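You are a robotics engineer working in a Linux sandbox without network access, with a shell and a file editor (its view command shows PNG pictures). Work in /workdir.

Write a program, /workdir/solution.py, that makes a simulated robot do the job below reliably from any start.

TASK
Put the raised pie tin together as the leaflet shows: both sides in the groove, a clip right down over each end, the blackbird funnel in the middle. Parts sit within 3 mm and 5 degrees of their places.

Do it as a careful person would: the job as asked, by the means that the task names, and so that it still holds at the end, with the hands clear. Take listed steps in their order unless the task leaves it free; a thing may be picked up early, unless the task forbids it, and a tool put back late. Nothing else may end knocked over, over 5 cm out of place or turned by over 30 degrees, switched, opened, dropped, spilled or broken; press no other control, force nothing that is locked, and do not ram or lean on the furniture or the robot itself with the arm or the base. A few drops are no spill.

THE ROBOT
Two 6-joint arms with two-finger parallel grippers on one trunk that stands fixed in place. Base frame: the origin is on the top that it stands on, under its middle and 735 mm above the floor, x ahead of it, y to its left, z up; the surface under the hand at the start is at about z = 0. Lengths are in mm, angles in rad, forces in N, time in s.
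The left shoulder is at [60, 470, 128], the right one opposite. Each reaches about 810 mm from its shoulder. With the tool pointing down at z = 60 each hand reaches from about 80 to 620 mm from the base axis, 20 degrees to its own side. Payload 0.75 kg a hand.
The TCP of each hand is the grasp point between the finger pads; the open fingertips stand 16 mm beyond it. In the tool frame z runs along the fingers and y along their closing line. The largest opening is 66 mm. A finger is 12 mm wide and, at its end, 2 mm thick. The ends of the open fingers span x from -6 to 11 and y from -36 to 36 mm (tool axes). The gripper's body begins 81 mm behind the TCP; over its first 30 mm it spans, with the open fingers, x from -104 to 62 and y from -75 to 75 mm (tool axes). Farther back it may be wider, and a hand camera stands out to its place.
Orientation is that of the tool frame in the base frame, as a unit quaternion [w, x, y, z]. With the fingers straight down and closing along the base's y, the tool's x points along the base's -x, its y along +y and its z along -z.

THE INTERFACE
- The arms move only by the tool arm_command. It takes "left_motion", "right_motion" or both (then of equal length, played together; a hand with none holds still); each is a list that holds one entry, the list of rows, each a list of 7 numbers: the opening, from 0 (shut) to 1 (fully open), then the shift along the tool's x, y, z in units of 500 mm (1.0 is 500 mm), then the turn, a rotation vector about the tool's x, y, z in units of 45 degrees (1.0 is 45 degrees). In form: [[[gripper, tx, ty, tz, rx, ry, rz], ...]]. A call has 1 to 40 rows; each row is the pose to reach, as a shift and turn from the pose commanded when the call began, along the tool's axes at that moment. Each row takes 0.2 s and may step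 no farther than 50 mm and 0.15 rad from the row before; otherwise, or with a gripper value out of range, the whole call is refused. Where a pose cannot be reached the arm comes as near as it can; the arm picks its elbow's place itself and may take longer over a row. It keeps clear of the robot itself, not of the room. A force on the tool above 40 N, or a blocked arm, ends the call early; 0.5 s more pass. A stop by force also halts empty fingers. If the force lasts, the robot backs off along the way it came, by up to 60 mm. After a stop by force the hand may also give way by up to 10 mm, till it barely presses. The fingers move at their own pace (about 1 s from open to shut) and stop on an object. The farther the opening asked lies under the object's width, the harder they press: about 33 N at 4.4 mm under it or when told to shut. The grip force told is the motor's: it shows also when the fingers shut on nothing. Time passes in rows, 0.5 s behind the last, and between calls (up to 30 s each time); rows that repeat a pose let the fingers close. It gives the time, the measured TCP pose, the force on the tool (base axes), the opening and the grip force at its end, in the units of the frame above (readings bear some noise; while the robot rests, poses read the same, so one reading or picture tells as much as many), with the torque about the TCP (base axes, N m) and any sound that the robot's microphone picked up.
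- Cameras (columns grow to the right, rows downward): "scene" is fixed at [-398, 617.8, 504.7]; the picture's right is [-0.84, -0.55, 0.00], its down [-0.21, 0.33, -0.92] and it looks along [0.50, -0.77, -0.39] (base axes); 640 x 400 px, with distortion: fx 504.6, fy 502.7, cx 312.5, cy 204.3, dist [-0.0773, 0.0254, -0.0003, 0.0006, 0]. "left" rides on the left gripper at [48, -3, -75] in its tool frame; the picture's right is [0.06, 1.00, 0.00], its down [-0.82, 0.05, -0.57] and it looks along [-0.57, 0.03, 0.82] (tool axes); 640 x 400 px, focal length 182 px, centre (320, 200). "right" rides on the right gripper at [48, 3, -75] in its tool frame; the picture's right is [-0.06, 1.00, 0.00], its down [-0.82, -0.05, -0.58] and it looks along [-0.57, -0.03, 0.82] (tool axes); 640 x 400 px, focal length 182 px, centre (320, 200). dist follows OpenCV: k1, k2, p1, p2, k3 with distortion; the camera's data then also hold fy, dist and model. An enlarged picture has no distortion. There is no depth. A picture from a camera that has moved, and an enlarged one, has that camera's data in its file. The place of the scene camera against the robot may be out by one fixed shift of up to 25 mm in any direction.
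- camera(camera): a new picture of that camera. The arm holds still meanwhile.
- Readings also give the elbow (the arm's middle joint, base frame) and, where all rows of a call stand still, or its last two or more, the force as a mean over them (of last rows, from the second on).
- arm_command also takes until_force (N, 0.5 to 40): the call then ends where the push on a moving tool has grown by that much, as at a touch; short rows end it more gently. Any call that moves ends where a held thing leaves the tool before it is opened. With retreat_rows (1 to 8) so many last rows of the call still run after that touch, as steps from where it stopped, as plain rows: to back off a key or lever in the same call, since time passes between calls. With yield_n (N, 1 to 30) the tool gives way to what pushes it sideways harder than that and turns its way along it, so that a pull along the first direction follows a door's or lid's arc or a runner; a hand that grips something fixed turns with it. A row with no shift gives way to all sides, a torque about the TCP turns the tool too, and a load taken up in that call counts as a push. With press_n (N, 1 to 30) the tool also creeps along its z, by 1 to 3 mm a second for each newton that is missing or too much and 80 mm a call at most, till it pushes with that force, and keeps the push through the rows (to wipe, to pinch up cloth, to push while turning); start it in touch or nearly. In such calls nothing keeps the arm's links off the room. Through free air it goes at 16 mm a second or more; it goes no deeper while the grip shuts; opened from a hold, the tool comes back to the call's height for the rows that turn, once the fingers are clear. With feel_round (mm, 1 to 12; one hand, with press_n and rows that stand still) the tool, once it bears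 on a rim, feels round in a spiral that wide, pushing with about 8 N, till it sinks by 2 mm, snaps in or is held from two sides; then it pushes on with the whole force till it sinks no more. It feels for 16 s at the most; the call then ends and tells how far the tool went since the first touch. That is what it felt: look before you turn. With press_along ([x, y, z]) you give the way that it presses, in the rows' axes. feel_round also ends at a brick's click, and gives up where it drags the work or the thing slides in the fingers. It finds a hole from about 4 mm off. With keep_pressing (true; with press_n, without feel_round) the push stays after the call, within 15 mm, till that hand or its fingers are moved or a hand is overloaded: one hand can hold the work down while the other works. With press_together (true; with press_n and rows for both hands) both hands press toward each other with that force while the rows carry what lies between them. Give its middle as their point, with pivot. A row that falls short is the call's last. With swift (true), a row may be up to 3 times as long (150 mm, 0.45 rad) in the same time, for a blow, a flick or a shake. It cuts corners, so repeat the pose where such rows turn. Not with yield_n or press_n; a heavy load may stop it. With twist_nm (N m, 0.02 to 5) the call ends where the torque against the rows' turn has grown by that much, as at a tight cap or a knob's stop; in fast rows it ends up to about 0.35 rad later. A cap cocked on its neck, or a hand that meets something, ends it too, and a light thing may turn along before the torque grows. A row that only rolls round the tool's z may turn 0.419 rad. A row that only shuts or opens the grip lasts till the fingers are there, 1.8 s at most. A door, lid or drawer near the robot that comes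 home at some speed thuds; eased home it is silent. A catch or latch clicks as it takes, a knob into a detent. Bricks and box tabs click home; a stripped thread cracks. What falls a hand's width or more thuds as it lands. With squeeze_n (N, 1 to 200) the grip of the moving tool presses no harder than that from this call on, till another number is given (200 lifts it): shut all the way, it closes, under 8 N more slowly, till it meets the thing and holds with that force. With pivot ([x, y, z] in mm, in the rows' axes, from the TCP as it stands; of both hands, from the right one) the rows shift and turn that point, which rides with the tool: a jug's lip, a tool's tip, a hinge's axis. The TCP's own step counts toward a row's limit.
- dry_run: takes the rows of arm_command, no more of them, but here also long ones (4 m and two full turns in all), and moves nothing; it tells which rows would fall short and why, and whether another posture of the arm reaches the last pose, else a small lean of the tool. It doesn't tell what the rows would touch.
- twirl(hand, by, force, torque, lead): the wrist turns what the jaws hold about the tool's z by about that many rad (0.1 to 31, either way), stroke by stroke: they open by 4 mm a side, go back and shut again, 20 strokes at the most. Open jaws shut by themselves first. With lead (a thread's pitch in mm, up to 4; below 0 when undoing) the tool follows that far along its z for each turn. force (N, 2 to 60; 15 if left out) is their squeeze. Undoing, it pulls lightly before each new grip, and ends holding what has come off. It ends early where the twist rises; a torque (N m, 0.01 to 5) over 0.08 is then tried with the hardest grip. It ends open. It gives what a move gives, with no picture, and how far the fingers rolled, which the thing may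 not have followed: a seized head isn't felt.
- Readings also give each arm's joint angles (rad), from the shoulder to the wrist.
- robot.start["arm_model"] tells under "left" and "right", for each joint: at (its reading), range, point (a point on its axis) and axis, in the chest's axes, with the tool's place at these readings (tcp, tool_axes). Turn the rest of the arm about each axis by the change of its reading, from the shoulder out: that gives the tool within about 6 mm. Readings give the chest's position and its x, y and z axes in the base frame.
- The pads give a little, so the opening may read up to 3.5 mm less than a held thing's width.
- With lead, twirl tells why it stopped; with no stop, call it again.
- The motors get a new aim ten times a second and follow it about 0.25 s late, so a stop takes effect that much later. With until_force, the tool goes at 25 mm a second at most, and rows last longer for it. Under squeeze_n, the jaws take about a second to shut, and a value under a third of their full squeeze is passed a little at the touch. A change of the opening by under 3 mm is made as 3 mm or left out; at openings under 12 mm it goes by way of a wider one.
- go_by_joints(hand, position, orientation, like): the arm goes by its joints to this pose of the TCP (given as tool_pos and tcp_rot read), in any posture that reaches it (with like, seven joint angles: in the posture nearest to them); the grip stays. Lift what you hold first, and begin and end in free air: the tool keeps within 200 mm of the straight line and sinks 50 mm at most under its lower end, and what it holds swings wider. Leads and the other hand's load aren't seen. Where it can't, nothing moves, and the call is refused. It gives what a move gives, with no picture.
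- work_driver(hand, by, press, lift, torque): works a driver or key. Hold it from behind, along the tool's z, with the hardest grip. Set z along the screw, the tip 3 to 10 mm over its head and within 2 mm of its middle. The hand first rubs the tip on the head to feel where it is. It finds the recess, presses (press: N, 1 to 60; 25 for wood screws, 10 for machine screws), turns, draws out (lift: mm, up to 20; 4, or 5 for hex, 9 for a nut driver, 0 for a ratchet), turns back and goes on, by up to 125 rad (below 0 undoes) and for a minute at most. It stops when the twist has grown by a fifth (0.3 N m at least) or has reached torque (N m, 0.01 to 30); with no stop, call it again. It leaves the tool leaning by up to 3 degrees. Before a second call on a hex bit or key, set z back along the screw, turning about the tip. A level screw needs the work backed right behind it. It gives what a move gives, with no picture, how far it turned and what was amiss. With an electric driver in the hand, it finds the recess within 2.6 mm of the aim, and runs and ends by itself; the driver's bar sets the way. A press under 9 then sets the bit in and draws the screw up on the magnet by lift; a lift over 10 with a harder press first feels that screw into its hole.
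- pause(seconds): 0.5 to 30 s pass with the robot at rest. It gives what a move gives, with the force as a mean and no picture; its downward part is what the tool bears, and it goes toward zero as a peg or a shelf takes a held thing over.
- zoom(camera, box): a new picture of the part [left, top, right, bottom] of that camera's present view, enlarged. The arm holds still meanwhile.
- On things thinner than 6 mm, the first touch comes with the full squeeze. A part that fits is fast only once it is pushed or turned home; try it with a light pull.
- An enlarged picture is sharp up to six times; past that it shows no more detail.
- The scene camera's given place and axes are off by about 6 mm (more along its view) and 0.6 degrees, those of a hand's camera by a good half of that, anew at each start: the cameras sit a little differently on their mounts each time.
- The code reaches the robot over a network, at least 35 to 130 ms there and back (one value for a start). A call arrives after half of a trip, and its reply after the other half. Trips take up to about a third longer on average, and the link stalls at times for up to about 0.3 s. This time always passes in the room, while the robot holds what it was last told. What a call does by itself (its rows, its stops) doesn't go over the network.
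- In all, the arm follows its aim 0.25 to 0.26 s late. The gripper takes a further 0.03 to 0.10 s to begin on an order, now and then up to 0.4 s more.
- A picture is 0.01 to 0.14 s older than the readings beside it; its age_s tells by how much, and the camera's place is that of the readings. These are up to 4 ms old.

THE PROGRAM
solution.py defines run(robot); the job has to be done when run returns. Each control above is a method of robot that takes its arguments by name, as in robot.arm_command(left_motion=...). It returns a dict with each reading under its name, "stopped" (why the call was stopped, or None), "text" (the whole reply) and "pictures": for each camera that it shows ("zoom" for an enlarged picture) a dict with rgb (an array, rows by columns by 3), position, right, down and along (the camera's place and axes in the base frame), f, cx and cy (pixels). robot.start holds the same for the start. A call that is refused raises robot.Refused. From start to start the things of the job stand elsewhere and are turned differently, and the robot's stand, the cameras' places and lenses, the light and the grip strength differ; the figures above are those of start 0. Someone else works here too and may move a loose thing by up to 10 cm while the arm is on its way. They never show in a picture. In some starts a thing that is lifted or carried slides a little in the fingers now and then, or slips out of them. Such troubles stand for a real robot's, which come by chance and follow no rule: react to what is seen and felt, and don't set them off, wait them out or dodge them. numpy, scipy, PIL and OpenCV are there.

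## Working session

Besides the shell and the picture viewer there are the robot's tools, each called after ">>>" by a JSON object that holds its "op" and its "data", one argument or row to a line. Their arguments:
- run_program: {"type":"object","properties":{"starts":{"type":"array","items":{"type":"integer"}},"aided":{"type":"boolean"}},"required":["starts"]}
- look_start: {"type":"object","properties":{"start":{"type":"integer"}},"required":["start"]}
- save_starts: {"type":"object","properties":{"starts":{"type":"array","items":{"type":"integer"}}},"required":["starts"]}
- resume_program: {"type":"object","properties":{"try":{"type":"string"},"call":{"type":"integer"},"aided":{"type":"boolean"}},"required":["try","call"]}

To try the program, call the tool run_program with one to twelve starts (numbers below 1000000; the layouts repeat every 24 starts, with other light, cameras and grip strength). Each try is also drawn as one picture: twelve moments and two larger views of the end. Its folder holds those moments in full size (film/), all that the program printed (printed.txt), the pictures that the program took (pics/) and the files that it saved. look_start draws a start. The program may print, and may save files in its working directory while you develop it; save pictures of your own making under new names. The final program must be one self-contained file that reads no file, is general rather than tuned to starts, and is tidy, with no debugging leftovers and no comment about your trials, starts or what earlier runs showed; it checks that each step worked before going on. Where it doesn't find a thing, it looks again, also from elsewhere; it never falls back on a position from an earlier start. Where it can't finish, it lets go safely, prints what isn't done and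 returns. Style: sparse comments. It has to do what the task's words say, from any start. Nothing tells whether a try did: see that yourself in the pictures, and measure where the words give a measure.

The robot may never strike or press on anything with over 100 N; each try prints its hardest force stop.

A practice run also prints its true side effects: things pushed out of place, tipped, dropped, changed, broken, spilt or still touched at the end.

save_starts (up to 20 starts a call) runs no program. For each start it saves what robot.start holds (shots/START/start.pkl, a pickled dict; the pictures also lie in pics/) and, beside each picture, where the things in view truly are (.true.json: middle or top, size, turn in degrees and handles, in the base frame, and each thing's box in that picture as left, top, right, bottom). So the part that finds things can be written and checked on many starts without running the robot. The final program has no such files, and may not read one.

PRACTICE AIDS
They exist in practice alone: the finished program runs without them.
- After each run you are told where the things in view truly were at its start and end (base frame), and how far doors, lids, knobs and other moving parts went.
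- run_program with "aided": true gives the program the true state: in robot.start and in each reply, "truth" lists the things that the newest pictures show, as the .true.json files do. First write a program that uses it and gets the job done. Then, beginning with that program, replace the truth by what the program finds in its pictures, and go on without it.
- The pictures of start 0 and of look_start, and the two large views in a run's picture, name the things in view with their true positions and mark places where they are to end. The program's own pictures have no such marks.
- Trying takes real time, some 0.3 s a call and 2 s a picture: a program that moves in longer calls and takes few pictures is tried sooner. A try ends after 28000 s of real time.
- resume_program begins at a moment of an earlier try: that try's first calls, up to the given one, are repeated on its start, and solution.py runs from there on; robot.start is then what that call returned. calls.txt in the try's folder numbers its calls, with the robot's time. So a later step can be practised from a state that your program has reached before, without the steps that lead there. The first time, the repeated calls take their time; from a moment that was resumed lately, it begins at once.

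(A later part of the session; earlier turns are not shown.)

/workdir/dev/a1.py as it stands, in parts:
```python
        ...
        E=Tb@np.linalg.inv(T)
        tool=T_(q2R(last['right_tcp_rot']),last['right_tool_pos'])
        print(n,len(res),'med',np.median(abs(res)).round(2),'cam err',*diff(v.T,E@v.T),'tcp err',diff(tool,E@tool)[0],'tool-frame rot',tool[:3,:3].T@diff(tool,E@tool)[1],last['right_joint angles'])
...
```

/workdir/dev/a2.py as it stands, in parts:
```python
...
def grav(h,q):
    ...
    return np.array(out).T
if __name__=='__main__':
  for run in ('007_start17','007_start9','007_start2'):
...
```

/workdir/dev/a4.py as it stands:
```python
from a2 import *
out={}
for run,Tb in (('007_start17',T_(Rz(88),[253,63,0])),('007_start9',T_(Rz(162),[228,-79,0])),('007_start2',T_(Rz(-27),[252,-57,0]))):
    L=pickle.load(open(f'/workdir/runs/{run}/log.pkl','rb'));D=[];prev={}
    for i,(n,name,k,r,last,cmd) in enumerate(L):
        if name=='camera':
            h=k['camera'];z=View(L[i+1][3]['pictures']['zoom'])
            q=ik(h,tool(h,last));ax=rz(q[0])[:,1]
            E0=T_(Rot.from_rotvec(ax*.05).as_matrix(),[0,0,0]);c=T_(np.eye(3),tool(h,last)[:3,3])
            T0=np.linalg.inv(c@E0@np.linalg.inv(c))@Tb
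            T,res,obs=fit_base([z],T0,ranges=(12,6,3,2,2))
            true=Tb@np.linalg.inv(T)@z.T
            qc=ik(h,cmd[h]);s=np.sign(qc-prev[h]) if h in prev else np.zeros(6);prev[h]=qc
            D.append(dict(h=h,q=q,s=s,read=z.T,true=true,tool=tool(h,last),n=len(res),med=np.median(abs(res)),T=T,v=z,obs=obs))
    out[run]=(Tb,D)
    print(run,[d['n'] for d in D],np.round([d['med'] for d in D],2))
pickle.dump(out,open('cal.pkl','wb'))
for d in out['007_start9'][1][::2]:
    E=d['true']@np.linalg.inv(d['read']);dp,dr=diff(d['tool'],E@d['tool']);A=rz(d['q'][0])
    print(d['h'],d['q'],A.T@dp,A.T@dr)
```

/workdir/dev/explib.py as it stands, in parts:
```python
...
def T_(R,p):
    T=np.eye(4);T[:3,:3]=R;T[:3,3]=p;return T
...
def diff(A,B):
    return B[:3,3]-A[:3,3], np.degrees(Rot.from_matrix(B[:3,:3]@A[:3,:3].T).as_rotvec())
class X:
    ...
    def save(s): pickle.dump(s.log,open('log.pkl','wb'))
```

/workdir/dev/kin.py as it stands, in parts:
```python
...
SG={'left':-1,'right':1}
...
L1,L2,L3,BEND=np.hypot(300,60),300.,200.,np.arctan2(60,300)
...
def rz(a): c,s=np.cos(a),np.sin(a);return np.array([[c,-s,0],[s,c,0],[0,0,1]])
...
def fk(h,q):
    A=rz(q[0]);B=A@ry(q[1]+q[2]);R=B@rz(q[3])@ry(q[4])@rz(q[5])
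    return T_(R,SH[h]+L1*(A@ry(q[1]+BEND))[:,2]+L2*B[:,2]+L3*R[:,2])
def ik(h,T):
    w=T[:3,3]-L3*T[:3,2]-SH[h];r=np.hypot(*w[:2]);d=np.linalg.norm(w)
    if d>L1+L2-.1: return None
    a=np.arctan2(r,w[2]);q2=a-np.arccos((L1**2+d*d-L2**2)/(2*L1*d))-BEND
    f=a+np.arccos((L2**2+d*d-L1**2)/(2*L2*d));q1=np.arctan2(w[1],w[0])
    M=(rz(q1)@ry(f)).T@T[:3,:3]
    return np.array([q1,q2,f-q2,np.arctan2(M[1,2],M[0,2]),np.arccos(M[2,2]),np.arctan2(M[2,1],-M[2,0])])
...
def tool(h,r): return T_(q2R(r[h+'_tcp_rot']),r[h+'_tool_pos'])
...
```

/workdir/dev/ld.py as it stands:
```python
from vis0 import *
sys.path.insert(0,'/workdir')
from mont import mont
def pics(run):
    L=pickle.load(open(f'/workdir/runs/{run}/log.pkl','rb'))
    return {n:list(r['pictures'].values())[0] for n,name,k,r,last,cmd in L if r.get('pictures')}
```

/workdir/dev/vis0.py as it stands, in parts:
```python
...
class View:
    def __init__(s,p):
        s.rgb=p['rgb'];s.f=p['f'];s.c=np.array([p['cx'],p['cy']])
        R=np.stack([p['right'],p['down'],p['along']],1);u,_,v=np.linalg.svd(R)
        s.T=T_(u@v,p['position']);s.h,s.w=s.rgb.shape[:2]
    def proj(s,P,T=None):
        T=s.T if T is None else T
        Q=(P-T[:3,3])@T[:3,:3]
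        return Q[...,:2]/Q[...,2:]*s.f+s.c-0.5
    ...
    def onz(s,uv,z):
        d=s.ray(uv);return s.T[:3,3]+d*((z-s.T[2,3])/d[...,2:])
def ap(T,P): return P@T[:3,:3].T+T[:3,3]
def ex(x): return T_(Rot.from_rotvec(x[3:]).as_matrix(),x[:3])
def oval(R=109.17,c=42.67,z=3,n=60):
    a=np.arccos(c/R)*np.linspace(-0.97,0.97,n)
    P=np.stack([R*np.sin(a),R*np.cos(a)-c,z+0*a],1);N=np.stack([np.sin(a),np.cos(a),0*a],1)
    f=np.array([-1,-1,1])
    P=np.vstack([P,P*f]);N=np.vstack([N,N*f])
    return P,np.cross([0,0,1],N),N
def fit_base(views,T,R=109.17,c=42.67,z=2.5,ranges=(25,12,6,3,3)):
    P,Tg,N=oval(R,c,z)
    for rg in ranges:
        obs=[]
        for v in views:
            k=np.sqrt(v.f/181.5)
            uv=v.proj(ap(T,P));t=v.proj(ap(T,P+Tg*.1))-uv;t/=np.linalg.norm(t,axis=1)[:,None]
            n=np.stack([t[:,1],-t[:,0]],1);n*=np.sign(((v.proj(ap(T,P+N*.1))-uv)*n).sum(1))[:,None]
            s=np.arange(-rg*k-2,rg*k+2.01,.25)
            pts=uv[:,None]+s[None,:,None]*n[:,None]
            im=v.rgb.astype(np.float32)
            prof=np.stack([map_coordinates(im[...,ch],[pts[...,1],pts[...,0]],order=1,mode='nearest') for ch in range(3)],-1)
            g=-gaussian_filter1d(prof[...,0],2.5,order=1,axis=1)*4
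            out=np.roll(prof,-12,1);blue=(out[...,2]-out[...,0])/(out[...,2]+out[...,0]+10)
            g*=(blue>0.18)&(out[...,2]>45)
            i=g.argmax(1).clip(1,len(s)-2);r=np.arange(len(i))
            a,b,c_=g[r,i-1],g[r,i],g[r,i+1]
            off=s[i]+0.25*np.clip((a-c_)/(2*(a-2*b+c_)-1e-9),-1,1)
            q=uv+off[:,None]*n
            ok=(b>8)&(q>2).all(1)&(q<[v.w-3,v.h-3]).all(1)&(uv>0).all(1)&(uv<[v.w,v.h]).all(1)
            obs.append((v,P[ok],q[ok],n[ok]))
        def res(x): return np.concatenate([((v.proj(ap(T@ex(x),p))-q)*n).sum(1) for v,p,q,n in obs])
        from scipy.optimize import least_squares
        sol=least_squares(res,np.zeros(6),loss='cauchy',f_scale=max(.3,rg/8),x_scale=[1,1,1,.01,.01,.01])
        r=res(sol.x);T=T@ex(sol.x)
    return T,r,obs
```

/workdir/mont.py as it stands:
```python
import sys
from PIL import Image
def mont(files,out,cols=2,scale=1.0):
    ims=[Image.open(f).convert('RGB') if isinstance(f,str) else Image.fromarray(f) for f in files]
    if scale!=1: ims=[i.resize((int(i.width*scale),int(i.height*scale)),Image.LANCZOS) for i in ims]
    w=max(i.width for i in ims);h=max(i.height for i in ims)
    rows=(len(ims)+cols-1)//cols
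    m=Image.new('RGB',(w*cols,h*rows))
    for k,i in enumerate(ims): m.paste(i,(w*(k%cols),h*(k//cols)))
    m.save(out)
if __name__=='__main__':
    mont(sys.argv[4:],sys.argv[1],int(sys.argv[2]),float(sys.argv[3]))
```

View /workdir/pics/a.png

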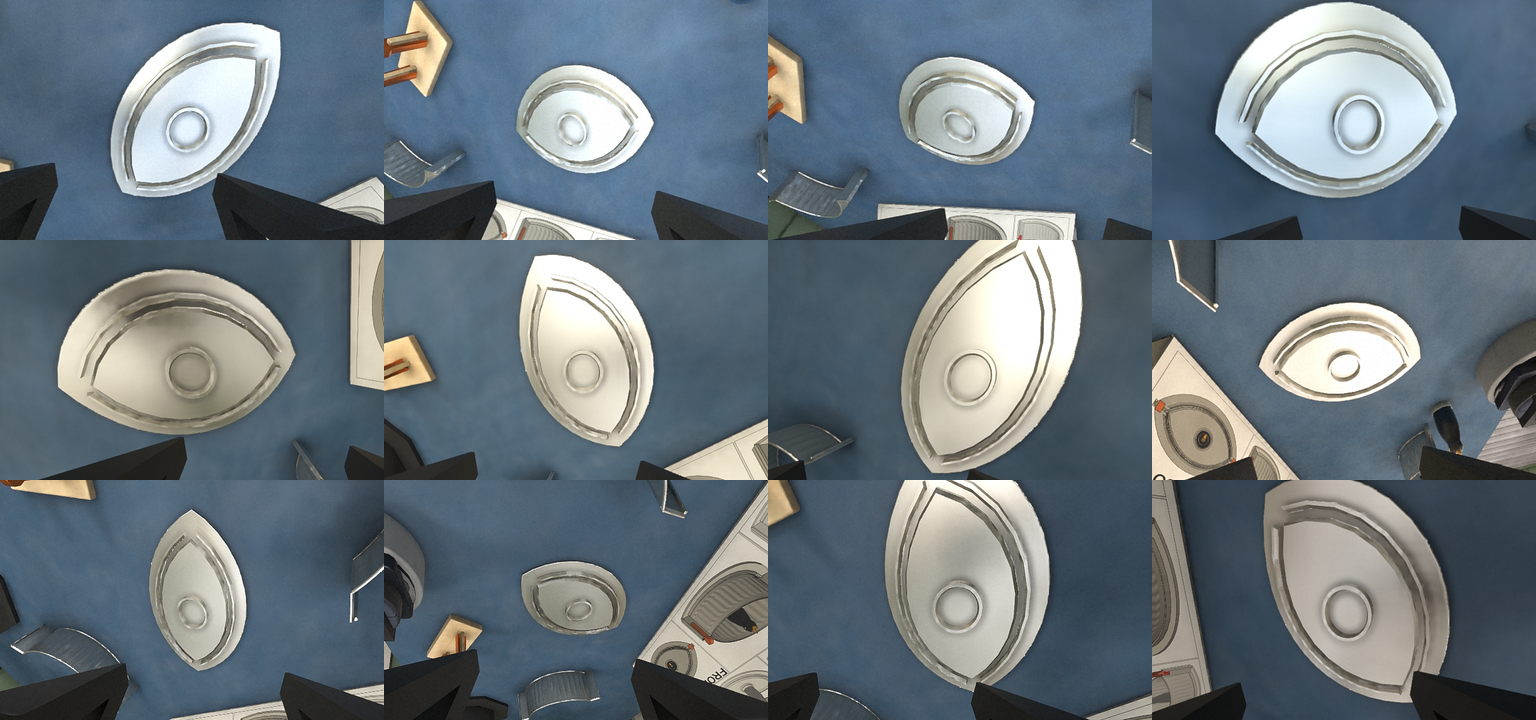

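```bash
cd /workdir/dev; python3 - <<'E'
s=open('vis0.py').read()
s=s.replace("""        s.T=T_(u@v,p['position']);s.h,s.w=s.rgb.shape[:2]""","""        s.T=T_(u@v,p['position']);s.h,s.w=s.rgb.shape[:2]
        a=s.rgb[::4,::4].reshape(-1,3).astype(float)
        m=(a[:,2]>1.15*a[:,0])&(a[:,1]>1.05*a[:,0])&(a[:,2]>50)&(a[:,2]>a[:,1]*.97)
        s.table=np.median(a[m],0) if m.sum()>50 else np.array([80,100,120.])""")
s=s.replace("blue=(out[...,2]-out[...,0])/(out[...,2]+out[...,0]+10)","out=out/v.table;blue=out[...,0]/(out[...,2]+.01)").replace("(blue>0.18)&(out[...,2]>45)","(blue<1.13)&(out[...,2]>.45)")
open('vis0.py','w').write(s)
E
python3 a4.py 2>&1 | cut -c1-250; cat > a5.py <<'E'
from a2 import *
o=pickle.load(open('cal.pkl','rb'))
D=[d for r in o for d in o[r][1] if d['n']>85]
def cost(R,c,z):
    tot=[]
    for d in D[::2]:
        T,res,obs=fit_base([d['v']],d['T'],R,c,z,ranges=(2,));tot.append(np.log1p((res/.3)**2).mean())
    return np.mean(tot)
for R,c in ((109.17,42.67),(109.67,43.17),(108.67,42.17),(109.17,42.97),(109.17,42.37),(109.17,42.07)): print(R,c,cost(R,c,2.5))
E
python3 a5.py
```

```text
numpy/_core/fromnumeric.py:3860: RuntimeWarning: Mean of empty slice.
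  return _methods._mean(a, axis=axis, dtype=dtype,
numpy/_core/_methods.py:144: RuntimeWarning: invalid value encountered in scalar divide
  ret = ret.dtype.type(ret / rcount)
007_start17 [107, 116, 93, 120, 98, 102, 0, 103, 120, 113, 120, 120, 100, 110, 108, 118, 120, 120, 102, 107, 101, 98, 110, 90, 107, 78, 120, 104] [0.19 0.17 0.18 0.12 0.13 0.16  nan 0.15 0.14 0.17 0.15 0.1  0.17 0.14 0.21 0.14 0.12 0.17 0.17 0.16 0.1
007_start9 [117, 120, 120, 0, 0, 0, 0, 91, 0, 0, 116, 102, 120, 120, 120, 72, 0, 99, 0, 106, 43, 0, 1, 102, 1, 115, 0, 105] [0.19 0.17 0.13  nan  nan  nan  nan 0.15  nan  nan 0.15 0.15 0.2  0.12 0.17 0.12  nan 0.2   nan 0.17 0.21  nan 0.   0.19 0.   
007_start2 [113, 120, 96, 120, 92, 120, 96, 120, 114, 106, 120, 120, 118, 113, 88, 82, 120, 120, 82, 87, 100, 74, 118, 95, 109, 94, 95, 78] [0.19 0.13 0.17 0.14 0.13 0.17 0.12 0.16 0.19 0.15 0.19 0.13 0.14 0.12 0.18 0.15 0.15 0.11 0.15 0.18 0.15 0.2 
left [-1.46  0.71  0.76  0.3   1.5   1.04] [3.38 4.66 4.98] [-1.12 -0.39 -1.5 ]
left [-1.17 -0.01  1.64 -0.17  1.1  -0.68] [-0.46 -4.28  3.31] [ 0.19 -1.49 -0.98]
left [-1.17  0.54  0.9  -0.12  1.53 -1.08] [  -7.3   -15.24 -173.83] [-16.54 -24.74  45.52]
left [-1.13  0.45  1.18 -0.3   1.11 -0.95] [-37.53   4.07 -85.58] [-11.73 -19.04  29.08]
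left [-1.2  -0.12  1.89  0.07  0.93 -1.03] [ 101.79  -83.34 -241.23] [-16.29  -8.63  55.06]
left [-1.19  0.64  0.83 -0.18  1.6   0.5 ] [-0.58  0.74  1.51] [-0.67 -1.59 -1.04]
left [-1.41  0.53  1.09  0.21  1.31  0.52] [-0.92  0.58  2.94] [-0.52 -1.38 -1.4 ]
right [ 1.12 -0.07  1.68  0.09  1.38 -0.13] [-1.53  2.11 -2.53] [ 2.45 -1.77 -0.6 ]
right [ 1.24  0.44  1.18 -0.05  1.45  1.11] [-120.13  -98.65 -174.47] [ -5.58  -5.23 -64.85]
right [ 1.   -0.07  1.89  0.21  1.02  1.37] [-195.28  277.52 -241.78] [-50.49 -53.33  -8.2 ]
right [ 0.61 -0.45  2.13  0.53  1.16 -0.9 ] [ 133.49  161.25 -162.07] [20.32 19.04 67.17]
right [ 1.25 -0.19  2.08 -0.19  0.76  1.62] [ -24.53   69.62 -146.01] [-70.31 -13.75 -68.78]
right [1.14 0.17 1.68 0.11 1.   1.1 ] [ -66.49  -90.58 -147.99] [ -7.56   2.98 -62.18]
right [ 1.32  0.06  1.7  -0.25  1.4   1.62] [   5.48 -163.42 -204.87] [ 58.2  126.59 101.64]
109.17 42.67 0.5156596216890628
109.67 43.17 0.5212713570948906
108.67 42.17 0.5078581947712126
109.17 42.97 0.50977599220505
109.17 42.37 0.5149901844092117
109.17 42.07 0.518867809185972
```

```bash
cd /workdir/dev; cat > a4.py <<'E'
from a2 import *
out={}
for run,Tb in (('007_start17',T_(Rz(88),[253,63,0])),('007_start9',T_(Rz(162),[228,-79,0])),('007_start2',T_(Rz(-27),[252,-57,0]))):
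    L=pickle.load(open(f'/workdir/runs/{run}/log.pkl','rb'));D=[];prev={}
    for i,(n,name,k,r,last,cmd) in enumerate(L):
        if name=='camera':
            h=k['camera'];z=View(L[i+1][3]['pictures']['zoom'])
            q=ik(h,tool(h,last))
            a=z.rgb/z.table;m=((a[...,0]>1.12*a[...,2])&(a[...,0]>1.1)).astype(np.float32)
            P,Tg,N=oval();best=(-1,)
            for dx in range(-30,31,3):
              for dy in range(-30,31,3):
                T=T_(Tb[:3,:3],Tb[:3,3]+[dx,dy,0]);f=lambda Q:map_coordinates(m,z.proj(ap(T,Q)).T[::-1],order=0)
                sc=(f(P-4*N)*(1-f(P+4*N))).sum()
                if sc>best[0]: best=(sc,T)
            T,res,obs=fit_base([z],best[1],ranges=(5,3,2,2))
            true=Tb@np.linalg.inv(T)@z.T
            qc=ik(h,cmd[h]);s=np.sign(qc-prev[h]) if h in prev else np.zeros(6);prev[h]=qc
            D.append(dict(h=h,q=q,s=s,read=z.T,true=true,tool=tool(h,last),n=len(res),med=np.median(abs(res)),T=T,v=z,obs=obs))
    out[run]=(Tb,D)
    print(run,[d['n'] for d in D])
pickle.dump(out,open('cal.pkl','wb'))
E
python3 a4.py; cat > a6.py <<'E'
from a2 import *
o=pickle.load(open('cal.pkl','rb'))
def model(d,x,use):
    h,q=d['h'],d['q'];g=grav(h,q)@np.array([.7,.7,.6,.3])
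    dq=x[:6]+use[0]*x[12:18]*g+use[1]*x[18:24]*d['s']+use[2]*x[24:30]*np.sign(g)*[0,0,0,1,1,1]
    return fk(h,q+dq)@np.linalg.inv(fk(h,q))@d['read']@ex(x[6:12])
for run,(Tb,D) in o.items():
  for h in SG:
    Dh=[d for d in D if d['h']==h and d['n']>70]
    for use in ((0,0,0),(1,0,0),(1,1,0),(1,0,1)):
        sig=np.r_[[.05]*6,[3,3,3,.007,.007,.007],[.05,.05,.05,.3,.3,.3],[.01]*6,[.02]*6,[.5,.5,.005]]
        def res(x):
            B=T_(Tb[:3,:3]@rz(x[32]),Tb[:3,3]+[x[30],x[31],0])
            return np.concatenate([((d['v'].proj(ap(B,p),model(d,x,use))-q)*n).sum(1)[::3]/.5 for d in Dh for _,p,q,n in d['obs']]+[x/sig])
        sol=least_squares(res,np.zeros(33),loss='soft_l1',x_scale=sig,max_nfev=25)
        x=sol.x;r=res(x)[:-33]*.5
        print(run,h,use,'px',np.median(abs(r)).round(2),'dq',np.round(np.degrees(x[:6]),1),'mount',x[6:9].round(1),np.degrees(x[9:12]).round(1),*[np.degrees(x[12+6*i:18+6*i]).round(1) for i in range(3) if use[i]])
E
python3 a6.py
```

```text
007_start17 [107, 116, 93, 120, 98, 102, 120, 103, 120, 113, 119, 120, 100, 110, 108, 118, 120, 120, 101, 107, 101, 98, 110, 90, 107, 94, 120, 105]
007_start9 [118, 120, 120, 101, 95, 120, 86, 90, 120, 92, 116, 110, 120, 120, 120, 110, 82, 98, 102, 116, 120, 88, 98, 102, 79, 116, 101, 107]
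007_start2 [113, 120, 96, 120, 92, 120, 96, 120, 115, 106, 120, 120, 119, 113, 88, 82, 120, 120, 82, 87, 100, 76, 118, 95, 109, 94, 95, 77]
007_start17 left (0, 0, 0) px 0.31 dq [-0.8  0.3 -0.2  1.7 -0.6 -2.2] mount [ 2.1  4.2 -4.2] [ 0.2  0.  -0. ]
007_start17 left (1, 0, 0) px 0.25 dq [-0.9  1.1  2.   1.8 -0.8 -2.2] mount [ 2.5  4.9 -4.2] [ 0.4 -0.1 -0.1] [ 0.  -0.6 -5.  -2.8  4.4  0.3]
007_start17 left (1, 1, 0) px 0.25 dq [-0.9  1.1  2.2  1.8 -0.8 -2.2] mount [ 2.5  4.6 -4.1] [ 0.4 -0.1 -0.1] [-0.  -0.6 -5.5 -2.9  5.3 -1.2] [ 0. -0. -0. -0. -0.  0.]
007_start17 left (1, 0, 1) px 0.26 dq [-0.9  1.2  1.8  1.8 -0.7 -2.2] mount [ 2.5  4.9 -4.4] [ 0.4 -0.  -0.1] [  0.   -0.6  -4.8  -2.1   4.2 -19.6] [-0.   0.   0.  -0.  -0.1  0.1]
007_start17 right (0, 0, 0) px 0.3 dq [ 0.3 -0.4  0.8 -2.9  1.4  0.2] mount [ 2.7  2.6 -1.6] [ 0.3  0.1 -0. ]
007_start17 right (1, 0, 0) px 0.26 dq [ 0.3  0.   0.1 -2.9  1.4  0.2] mount [ 2.3  1.7 -1. ] [0.2 0.1 0.1] [ -0.   -0.4   0.8   0.8   0.9 -10.7]
007_start17 right (1, 1, 0) px 0.24 dq [ 0.3 -0.   0.1 -2.9  1.4  0.2] mount [ 2.3  1.7 -0.9] [0.2 0.1 0. ] [ 0.  -0.3  0.7  1.4  1.1 -2.7] [ 0. -0. -0.  0. -0. -0.]
007_start17 right (1, 0, 1) px 0.26 dq [ 0.3 -0.1  0.1 -2.9  1.2  0.2] mount [ 2.4  1.8 -1.1] [0.3 0.1 0. ] [ -0.   -0.3   0.9   1.5   0.3 -11.7] [-0.   0.   0.  -0.   0.2 -0. ]
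007_start9 left (0, 0, 0) px 0.27 dq [-0.3 -0.5  0.4  0.  -1.4  1.2] mount [-0.1 -4.8 -2. ] [-0.2 -0.  -0. ]
007_start9 left (1, 0, 0) px 0.24 dq [-0.4 -0.6  1.1 -0.  -1.4  1.3] mount [ 0.3 -5.7 -0.5] [-0.2 -0.1 -0.1] [ 0.  -0.1 -1.5  2.8  4.9 10.6]
007_start9 left (1, 1, 0) px 0.23 dq [-0.3 -0.8  1.3 -0.  -1.4  1.3] mount [ 0.2 -5.8 -0.6] [-0.3 -0.1 -0.1] [ 0.   0.1 -1.6  3.7  4.5  9.3] [ 0. -0. -0.  0.  0. -0.]
007_start9 left (1, 0, 1) px 0.24 dq [-0.4 -0.6  1.  -0.  -1.2  1.3] mount [ 0.2 -5.6 -0.5] [-0.2 -0.1 -0.1] [-0.  -0.1 -1.3  3.   4.7 -7.1] [ 0.  -0.  -0.  -0.  -0.2  0.1]
007_start9 right (0, 0, 0) px 0.33 dq [-0.1 -0.5  0.8  1.4 -1.7  0.6] mount [ 0.7 -2.1  2. ] [-0.1  0.3  0.1]
007_start9 right (1, 0, 0) px 0.29 dq [-0.  -0.5  0.8  1.5 -1.7  0.6] mount [ 0.5 -3.   3.5] [-0.1  0.3  0.2] [-0.  -0.2 -0.4  1.9  3.4  0.4]
007_start9 right (1, 1, 0) px 0.28 dq [-0.1 -0.6  0.9  1.5 -1.7  0.6] mount [ 0.6 -2.7  3.2] [-0.1  0.4  0.2] [ 0.  -0.1 -0.3  1.7  2.3  7.5] [ 0.  0.  0. -0. -0. -0.]
007_start9 right (1, 0, 1) px 0.29 dq [-0.  -0.7  1.1  1.5 -1.7  0.6] mount [ 0.5 -3.2  4.4] [-0.   0.4  0.2] [  0.   -0.2  -1.    1.9   5.7 -13. ] [ 0.   0.  -0.   0.  -0.   0.1]
007_start2 left (0, 0, 0) px 0.28 dq [-0.8 -0.1  0.4  2.2 -0.8  4.4] mount [-0.3  1.1 -5.9] [ 0.2 -0.2 -0.2]
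007_start2 left (1, 0, 0) px 0.23 dq [-0.9 -0.1  1.1  2.2 -0.9  4.4] mount [-0.   0.1 -4.3] [ 0.1 -0.3 -0.2] [-0.  -0.1 -1.9  2.8  5.8 -7.2]
007_start2 left (1, 1, 0) px 0.22 dq [-0.9  0.1  1.1  2.2 -0.8  4.3] mount [ 0.1  0.3 -4.6] [ 0.2 -0.3 -0.2] [ 0.  -0.2 -2.1  2.1  5.4 -2.8] [ 0.  0.  0.  0. -0. -0.]
007_start2 left (1, 0, 1) px 0.23 dq [-0.9 -0.1  1.1  2.2 -0.7  4.4] mount [ 0.   0.  -4.2] [ 0.1 -0.3 -0.2] [ 0.  -0.1 -2.   2.7  5.9  0.9] [-0.   0.  -0.   0.  -0.1 -0. ]
007_start2 right (0, 0, 0) px 0.28 dq [ 0.5  0.1  0.1 -1.  -0.4 -1.4] mount [-2.  -0.2  2.6] [0.1 0.2 0. ]
007_start2 right (1, 0, 0) px 0.26 dq [ 0.4  0.1  0.1 -0.9 -0.3 -1.4] mount [-2.5 -1.4  3.8] [-0.1  0.3  0. ] [ 0.  -0.1 -0.2  4.4  2.9 17.2]
007_start2 right (1, 1, 0) px 0.23 dq [ 0.4  0.2  0.7 -1.  -0.2 -1.4] mount [-2.6 -1.7  3.7] [-0.2  0.4  0.1] [ 0.  -0.2 -1.7  6.6  4.5 19.1] [ 0. -0.  0.  0.  0.  0.]
007_start2 right (1, 0, 1) px 0.26 dq [ 0.4  0.1  0.2 -0.9 -0.3 -1.4] mount [-2.5 -1.4  3.7] [-0.1  0.3  0.1] [ 0.  -0.2 -0.5  3.6  3.1  9.2] [-0.  0. -0.  0. -0.  0.]
```

```bash
cd /workdir
cd dev; cat > a7.py <<'E'
from a2 import *
from ld import pics,mont
o=pickle.load(open('cal.pkl','rb'));Tb,D=o['007_start17']
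def model(h,q,read,x):
    g=grav(h,q)@np.array([.7,.7,.6,.3])
    return fk(h,q+x[:6]+x[12:18]*g)@np.linalg.inv(fk(h,q))@read@ex(x[6:12])
sig=np.r_[[.05]*6,[3,3,3,.007,.007,.007],[.02,.02,.03,.05,.05,.05]]
def res(x):
    B=T_(Tb[:3,:3]@rz(x[38]),Tb[:3,3]+[x[36],x[37],x[39]])
    return np.concatenate([((d['v'].proj(ap(B,p),model(d['h'],d['q'],d['read'],x[:18] if d['h']=='left' else x[18:36]))-q)*n).sum(1)[::2]/.5 for d in D for _,p,q,n in d['obs']]+[x/S])
S=np.r_[sig,sig,.4,.4,.005,1]
x=least_squares(res,np.zeros(40),loss='soft_l1',x_scale=S,max_nfev=25).x
print(x[6:9],x[24:27],x[36:])
B=T_(Tb[:3,:3]@rz(x[38]),Tb[:3,3]+[x[36],x[37],0])
V={}
for run in ('005_start17','006_start17','007_start17'):
    for n,name,k,r,last,cmd in pickle.load(open(f'/workdir/runs/{run}/log.pkl','rb')):
        if r.get('pictures'):
            v=View(list(r['pictures'].values())[0]);h=k['camera'];v.hand=h
            if h!='scene':
                q=ik(h,tool(h,last));xx=x[:18] if h=='left' else x[18:36]
                v.tool=fk(h,q+xx[:6]+xx[12:18]*(grav(h,q)@np.array([.7,.7,.6,.3])))@np.linalg.inv(fk(h,q))@tool(h,last)
                v.T=model(h,q,v.T,xx)
            V[run[:3],n]=v
pickle.dump((B,V),open('v17.pkl','wb'))
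mont([V['006',i].rgb for i in (34,35,36,37,47,52)],'/workdir/pics/a.png',2,1)
E
python3 a7.py
```

```text
[ 2.6   5.06 -5.01] [ 2.14  2.74 -2.49] [-1.43 -2.34 -0.02  1.35]
```

View /workdir/pics/a.png

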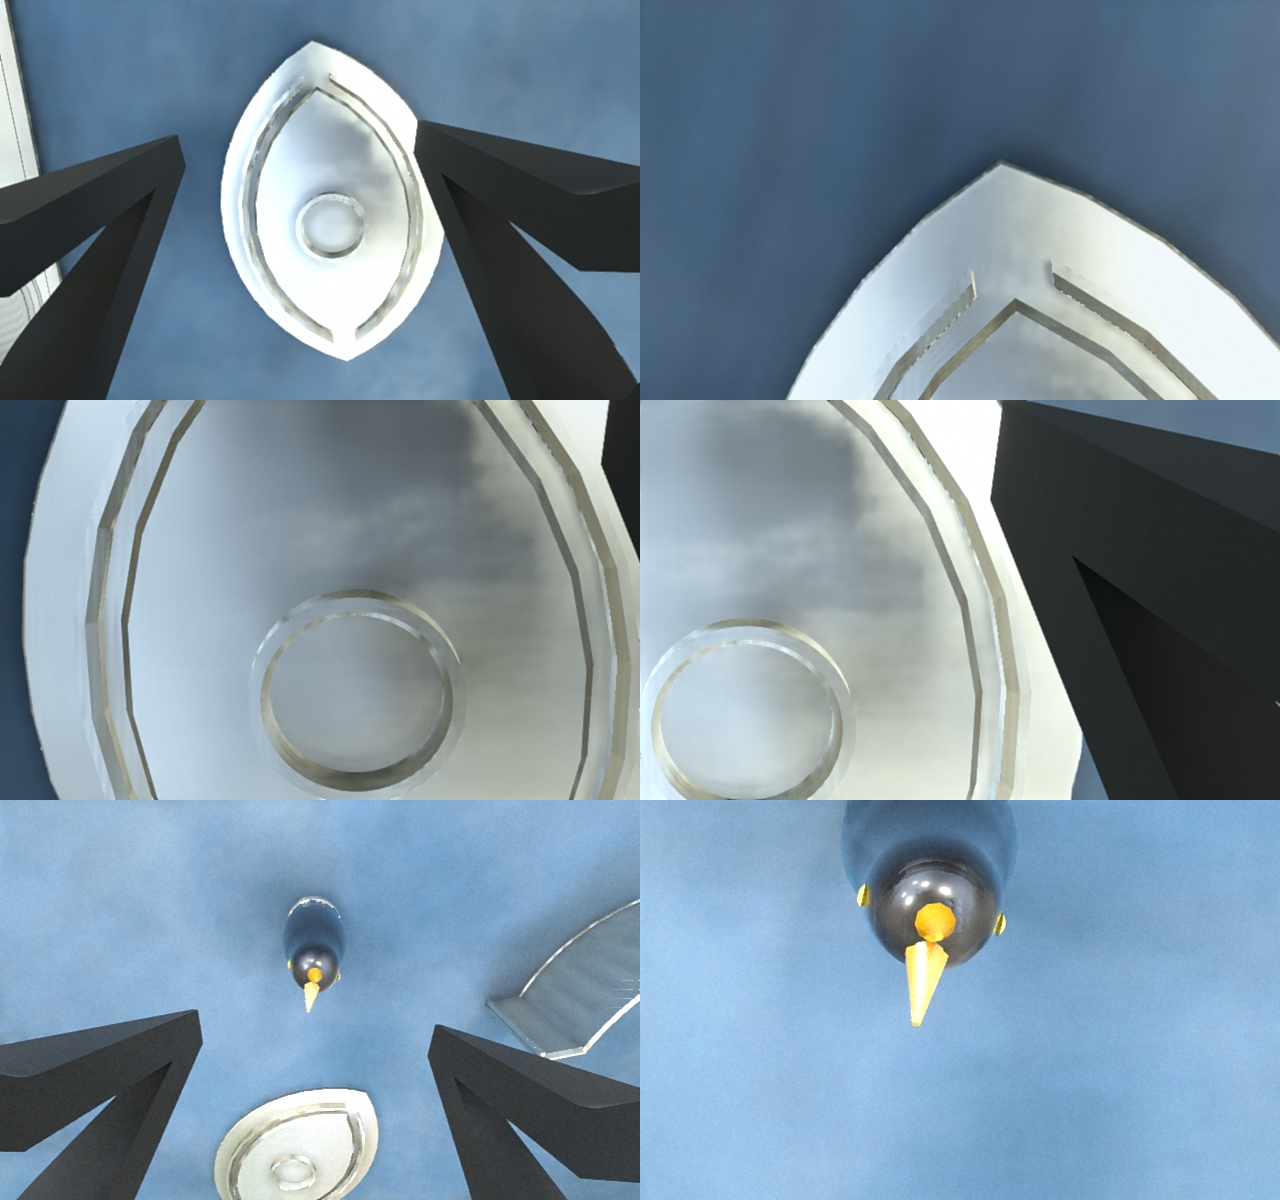

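```bash
cd /workdir/dev; cat > a8.py <<'E'
from a2 import *
from ld import pics,mont
B,V=pickle.load(open('v17.pkl','rb'))
def loc(v,T,z0=4):
    Tn,res,obs=fit_base([v],T,z=z0,ranges=(10,5,3,2,2));return Tn
v=V['006',34];B2=loc(v,B);print(diff(B,B2))
I=np.linalg.inv(B2)
def pr(v,name,uv,z):
    w=View.__new__(View);w.__dict__=dict(v.__dict__);w.T=I@v.T
    P=w.onz(np.array(uv,float),z);print(name,z,P[:2],'R',np.hypot(P[0],abs(P[1])+42.67).round(1),'r',np.hypot(*P[:2]).round(1))
v=V['006',35]
pr(v,'plate tip',(360,162),4);pr(v,'island top tip',(376,311),11);pr(v,'island ch tip',(376,298),9);pr(v,'wall end',(332,270),11);pr(v,'wall end',(412,259),11);pr(v,'wall end in',(335,296),4);pr(v,'wall end in',(413,286),4)
v=V['006',36]
for n,u,z in (('plate',(24,220),4),('wo',(80,220),11),('wch',(86,220),11),('wch2',(99,220),9),('ich',(122,220),9),('itop',(129,220),11),('ro',(250,300),17),('ri',(261,300),17),('rch',(272,300),15),('ri',(452,300),17),('ro',(466,300),17),('itop',(585,262),11),('ich',(594,262),9),('w',(612,262),4),('wch2',(617,262),9),('wch',(631,262),11)): pr(v,n,u,z)
def grid(v,T,O,U,W,ur,wr,s=8):
    a,b=np.meshgrid(np.arange(*ur,1/s),np.arange(wr[1],wr[0],-1/s))
    uv=v.proj(ap(T,np.array(O)+a[...,None]*np.array(U)+b[...,None]*np.array(W))).astype(np.float32)
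    im=cv2.remap(v.rgb,uv[...,0],uv[...,1],cv2.INTER_CUBIC).copy();o=im.copy()
    for x in range(int(np.ceil(ur[0]/5))*5,ur[1],5):
        cv2.line(o,(int((x-ur[0])*s),0),(int((x-ur[0])*s),5000),(255,0,0) if x%10==0 else (0,160,0),1)
        if x%10==0: cv2.putText(im,str(x),(int((x-ur[0])*s)+2,12),0,.4,(255,255,0))
    for y in range(int(np.ceil(wr[0]/5))*5,wr[1],5):
        cv2.line(o,(0,int((wr[1]-y)*s)),(5000,int((wr[1]-y)*s)),(255,0,0) if y%10==0 else (0,160,0),1)
        if y%10==0: cv2.putText(im,str(y),(2,int((wr[1]-y)*s)-2),0,.4,(255,255,0))
    return cv2.addWeighted(im,.7,o,.3,0)
if __name__=='__main__':
    sc=V['006',2];uvt=np.array([[0,0]])
    # scene: shift only
    best=None
    P,Tg,N=oval(z=4);a=sc.rgb/sc.table;m=((a[...,0]>1.12*a[...,2])&(a[...,0]>1.1)).astype(np.float32);m=cv2.GaussianBlur(m,(0,0),1)
    def f(x):
        T=T_(B[:3,:3]@rz(x[3]),B[:3,3]+x[:3]);g=lambda Q:map_coordinates(m,sc.proj(ap(T,Q)).T[::-1],order=1)
        dn=np.where((P@B[:3,:3].T)[:,1:2]>0,[[0,0,-3.5]],[[0,0,0]])
        return -(g(P+dn-1.5*N)-g(P+dn+1.5*N)).sum()
    c=min(([dx,0,dz,0] for dx in range(-40,40,2) for dz in range(-40,40,1)),key=lambda x:f(np.array(x,float)))
    from scipy.optimize import minimize
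    x=minimize(f,np.array(c,float),method='Powell').x;print(x)
    Bs=T_(B[:3,:3]@rz(x[3]),B[:3,3]+x[:3])
    a=grid(sc,Bs,[78,0,0],[0,1,0],[0,0,1],(-30,30),(-12,22),10)
    b=grid(sc,Bs,[0,0,0],[0,1,0],[0,0,1],(-70,0),(-5,29),10)
    Fs=T_(Bs[:3,:3],Bs[:3,3]-B[:3,3]+[158,238,0])
    d=sc.T[:3,3]-Fs[:3,3];d[2]=0;d/=np.linalg.norm(d)
    c=grid(V['006',5],T_(np.eye(3),Fs[:3,3]),[0,0,0],np.cross([0,0,1],d),[0,0,1],(-25,25),(-10,100),6.2)
    from PIL import Image
    im=Image.new('RGB',(1020,682));im.paste(Image.fromarray(a),(0,0));im.paste(Image.fromarray(b),(0,342));im.paste(Image.fromarray(c),(705,0));im.save('/workdir/pics/a.png')
E
python3 a8.py
```

```text
(array([ 4.89, 12.42, 14.94]), array([ 2.75, -1.52,  0.5 ]))
plate tip 4 [-100.46   -0.17] R 109.2 r 100.5
island top tip 11 [-75.39  -0.16] R 86.7 r 75.4
island ch tip 9 [-77.59   0.05] R 88.6 r 77.6
wall end 11 [-83.07  -6.91] R 96.7 r 83.4
wall end 11 [-83.07   6.98] R 96.8 r 83.4
wall end in 4 [-79.01  -7.35] R 93.5 r 79.4
wall end in 4 [-78.92   6.75] R 93.1 r 79.2
plate 4 [-20.1  -64.39] R 108.9 r 67.5
wo 11 [-20.65 -51.19] R 96.1 r 55.2
wch 11 [-20.52 -50.03] R 94.9 r 54.1
wch2 9 [-19.72 -48.05] R 92.8 r 51.9
ich 9 [-19.22 -43.57] R 88.4 r 47.6
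itop 11 [-19.59 -41.75] R 86.7 r 46.1
ro 17 [ -3.09 -20.04] R 62.8 r 20.3
ri 17 [ -2.86 -17.97] R 60.7 r 18.2
rch 15 [ -1.92 -16.11] R 58.8 r 16.2
ri 17 [ 0.96 17.61] R 60.3 r 17.6
ro 17 [ 1.24 20.19] R 62.9 r 20.2
itop 11 [-1.72 43.52] R 86.2 r 43.5
ich 9 [-0.83 45.6 ] R 88.3 r 45.6
w 4 [ 1.32 50.08] R 92.8 r 50.1
wch2 9 [-0.36 49.9 ] R 92.6 r 49.9
wch 11 [-0.79 52.04] R 94.7 r 52.0
[10.36 -8.31  2.96  0.07]
```

View /workdir/pics/a.png

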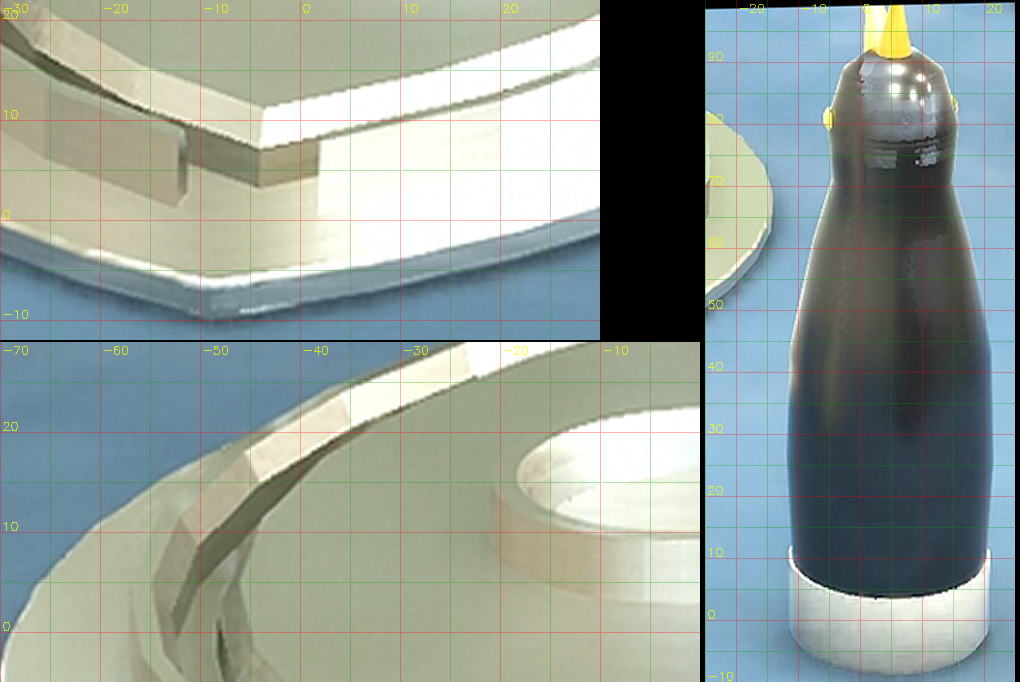

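```bash
cd /workdir
cd dev; cat > a9.py <<'E'
from a2 import *
B,V=pickle.load(open('v17.pkl','rb'))
for key in [('005',i) for i in (3,5,7,12,14,16)]+[('006',i) for i in (33,34,39,40,47)]:
    v=V[key];T,res,obs=fit_base([v],B,z=3.8,ranges=(15,10,5,3,2,2));print(key,len(res),np.median(abs(res)).round(2),*diff(B,T))
L=pickle.load(open('/workdir/runs/006_start17/log.pkl','rb'))
for n in (32,38): print(L[n-1][3]['text'][L[n-1][3]['text'].find('right_tool'):][:900])
for n in (33,34,35): p=list(L[n-1][3]['pictures'].values())[0];print(p['position'],p['along'],p['age_s'])
E
python3 a9.py
```

```text
('005', 3) 113 0.09 [0.12 0.28 1.28] [ 0.02 -0.79  0.42]
('005', 5) 106 0.12 [0.11 0.83 0.49] [ 0.23 -1.06  0.46]
('005', 7) 82 0.11 [-0.65 -0.21  0.69] [ 0.48 -0.56  0.24]
('005', 12) 95 0.14 [-0.26 -1.07  0.71] [ 0.33 -0.99  0.41]
('005', 14) 74 0.11 [ 0.08 -0.04  0.97] [-0.38 -0.06 -0.23]
('005', 16) 56 0.1 [-0.03 -1.52  0.33] [ 1.37 -0.36  0.03]
('006', 33) 100 0.13 [ 4.66 12.02 15.18] [ 2.61 -1.6   0.5 ]
('006', 34) 90 0.2 [ 4.84 12.41 15.13] [ 2.76 -1.67  0.55]
('006', 39) 86 0.11 [1.85 3.43 2.06] [ 0.07 -0.61  0.52]
('006', 40) 88 0.12 [1.96 3.71 1.39] [ 0.14 -0.54  0.52]
('006', 47) 84 0.11 [-0.41 -0.18 -1.54] [-0.11 -0.   -0.08]
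right_tool_pos: [253.8, 23.3, 131.3]
right_tcp_rot: [-0.076, -0.664, 0.739, -0.081]
right_contact_force: [-2.2, -6.7, -0.2]
right_moment: [0.02, 0.04, -0.04]
right_grip_width: 66.0
right_finger_force: 0.1
right_joint angles: [1.222, 0.995, 0.0, 0.29, -0.08, 2.068, -0.274]
right_elbow: [156.9, -202.8, 240.9]
right hand out of reach, approached as far as the arm can: row 6 (row 6: the arm is stretched; short by 9.0 mm and 0.017 rad)
right joints allow a turn about the tool's z of: [3.316, -2.618]
chest position: [0.1, -0.1, 127.9]
chest axes: [[1.0, 0.0, 0.0], [0.0, 1.0, 0.0], [0.0, 0.0, 1.0]]
right_tool_pos: [254.5, 23.5, 129.3]
right_tcp_rot: [-0.08, -0.629, 0.77, -0.075]
right_contact_force: [-0.4, 0.1, 0.3]
right_moment: [-0.05, 0.05, 0.04]
right_grip_width: 66.0
right_finger_force: 0.1
right_joint angles: [1.213, 1.028, 0.0, 0.229, -0.056, 2.1, -0.18]
right_elbow: [161.0, -200.0, 231.9]
right hand out of reach, approached as far as the arm can: row 2 (row 2: the arm is stretched; short by 6.0 mm and 0.122 rad)
right joints allow a turn about the tool's z of: [3.142, -2.793]
chest position: [0.1, -0.1, 127.9]
chest axes: [[1.0, 0.0, 0.0], [0.0, 1.0, 0.0], [0.0, 0.0, 1.0]]
[246.5  -6.  215.2] [ 0.09  0.37 -0.92] 0.091
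[246.5  -6.2 214.4] [ 0.09  0.37 -0.92] 0.094
[246.3  -6.4 212.6] [ 0.09  0.36 -0.93] 0.075
```

```bash
cd /workdir/dev; cat > a10.py <<'E'
from a2 import *
B,V=pickle.load(open('v17.pkl','rb'))
a,b,c=V['006',11],V['006',12],V['006',10]
e1,e2=a.onz((269,53),75),b.onz((481,145),75)
print('len',np.linalg.norm(e1-e2),e1,e2)
k=204/np.linalg.norm(e1-e2);z=a.T[2,3]-k*(a.T[2,3]-75);print('z',z)
e1,e2=a.onz((269,53),z),b.onz((481,145),z);X_=(e2-e1)/204;Y_=np.cross([0,0,1],X_);O=(e1+e2)/2
if (c.onz((330,227),z)-O)@Y_<0: Y_=-Y_
def pr(n,v,uv,dz=0):
    P=v.onz(uv,z+dz)-O;print(n,dz,np.round([P@X_,P@Y_],2),'R',np.hypot(P@X_,P@Y_+42.67).round(2))
for n,uv,dz in (('in junc',(466,82),0),('out end',(270,65),0),('out junc',(466,94),0),('ch low',(300,84),-3),('ch low',(466,109),-3),('bead',(291,100),-1),('bead foot',(590,342),-75)): pr('a '+n,a,uv,dz)
for n,uv,dz in (('in junc',(271,114),0),('out junc',(268,127),0),('out end',(477,158),0),('ch low',(258,153),-3),('ch low',(445,178),-3),('bead',(446,187),-1),('bead l',(432,183),-1),('bead r',(461,186),-1),('bead foot',(116,339),-75),('rim in',(100,285),0),('rim out',(100,301),0)): pr('b '+n,b,uv,dz)
for uv in ((330,223),(330,231),(240,190),(450,200),(150,105),(540,141)): pr('rim',c,uv)
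print('fingers')
for key,pts in ((('005',8),((192,327),(198,358),(432,313),(428,343),(0,385),(640,362),(180,400),(447,400))),(('006',47),((197,210),(202,242),(436,224),(429,255),(0,253),(640,289)))):
    v=V[key];w=View.__new__(View);w.__dict__=dict(v.__dict__);w.T=np.linalg.inv(v.tool)@v.T
    print(w.T[:3,3])
    for uv in pts[:4]:
        d=w.ray(uv);P=w.T[:3,3]+d*(np.sign(d[1])*33-w.T[1,3])/d[1];print(uv,w.onz(uv,16),P)
M=[]
for s in range(24):
    st=pickle.load(open(f'/workdir/shots/{s}/start.pkl','rb'));row=[]
    for h in SG:
        m=st['arm_model'][h];A=T_(np.array(st['chest axes']).T,st['chest position'])@T_(np.array(m['tool_axes']).T,m['tcp'])
        X=np.linalg.inv(tool(h,st))@View(st['pictures'][h]).T;row.append(X)
    M.append(row)
M=np.array(M);np.set_printoptions(precision=4);print(M.mean(0)[:,:3],M.std(0)[0,:3])
E
python3 a10.py
```

```text
len 204.40980898928981 [ 233.58 -379.26   75.  ] [ 272.14 -178.52   75.  ]
z 75.30726316940772
a in junc 0 [-79.13  -0.  ] R 89.9
a out end 0 [-101.99    1.06] R 110.97
a out junc 0 [-79.17   1.07] R 90.45
a ch low -3 [-100.68    1.25] R 109.85
a ch low -3 [-80.91   1.29] R 92.08
a bead -1 [-100.52    3.59] R 110.65
a bead foot -75 [-99.99   4.67] R 110.63
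b in junc 0 [78.82 -0.01] R 89.62
b out junc 0 [78.97  1.17] R 90.32
b out end 0 [102.13   1.19] R 111.15
b ch low -3 [80.26  2.51] R 92.1
b ch low -3 [101.43   2.26] R 110.94
b bead -1 [100.7   3.8] R 110.91
b bead l -1 [99.05  3.63] R 109.34
b bead r -1 [102.25   3.51] R 112.19
b bead foot -75 [100.87   5.14] R 111.63
b rim in 0 [66.29 18.12] R 89.95
b rim out 0 [66.85 19.68] R 91.42
rim 0 [ 3.59 47.21] R 89.95
rim 0 [ 4.07 49.96] R 92.72
rim 0 [-31.94  40.8 ] R 89.37
rim 0 [45.7  33.52] R 88.85
rim 0 [-66.64  18.4 ] R 90.39
rim 0 [70.55 11.86] R 89.16
fingers
[ 46.85   5.37 -78.65]
(192, 327) [  7.36 -32.46  16.  ] [  6.79 -33.    17.34]
(198, 358) [ -2.4  -33.26  16.  ] [ -2.07 -33.    15.36]
(432, 313) [ 7.38 33.97 16.  ] [ 8.72 33.   12.78]
(428, 343) [-1.66 33.89 16.  ] [-0.15 33.   13.06]
[ 47.01  -0.22 -80.67]
(197, 210) [  8.66 -33.56  16.  ] [  9.3  -33.    14.39]
(202, 242) [ -1.   -33.47  16.  ] [ -0.32 -33.    14.64]
(436, 224) [ 8.57 33.19 16.  ] [ 8.79 33.   15.46]
(429, 255) [-1.21 33.38 16.  ] [-0.66 33.   14.9 ]
[[[  0.06    -0.8164  -0.5743  48.0788]
  [  0.9982   0.0491   0.0344  -2.8788]
  [  0.0001  -0.5754   0.8179 -73.8214]]

 [[ -0.0597  -0.8164  -0.5744  47.9963]
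  [  0.9982  -0.0491  -0.0341   2.8748]
  [ -0.0004  -0.5754   0.8179 -75.2953]]] [[0.0009 0.0008 0.0011 0.2909]
 [0.0001 0.0012 0.001  0.2965]
 [0.0013 0.0011 0.0008 0.1685]]
```

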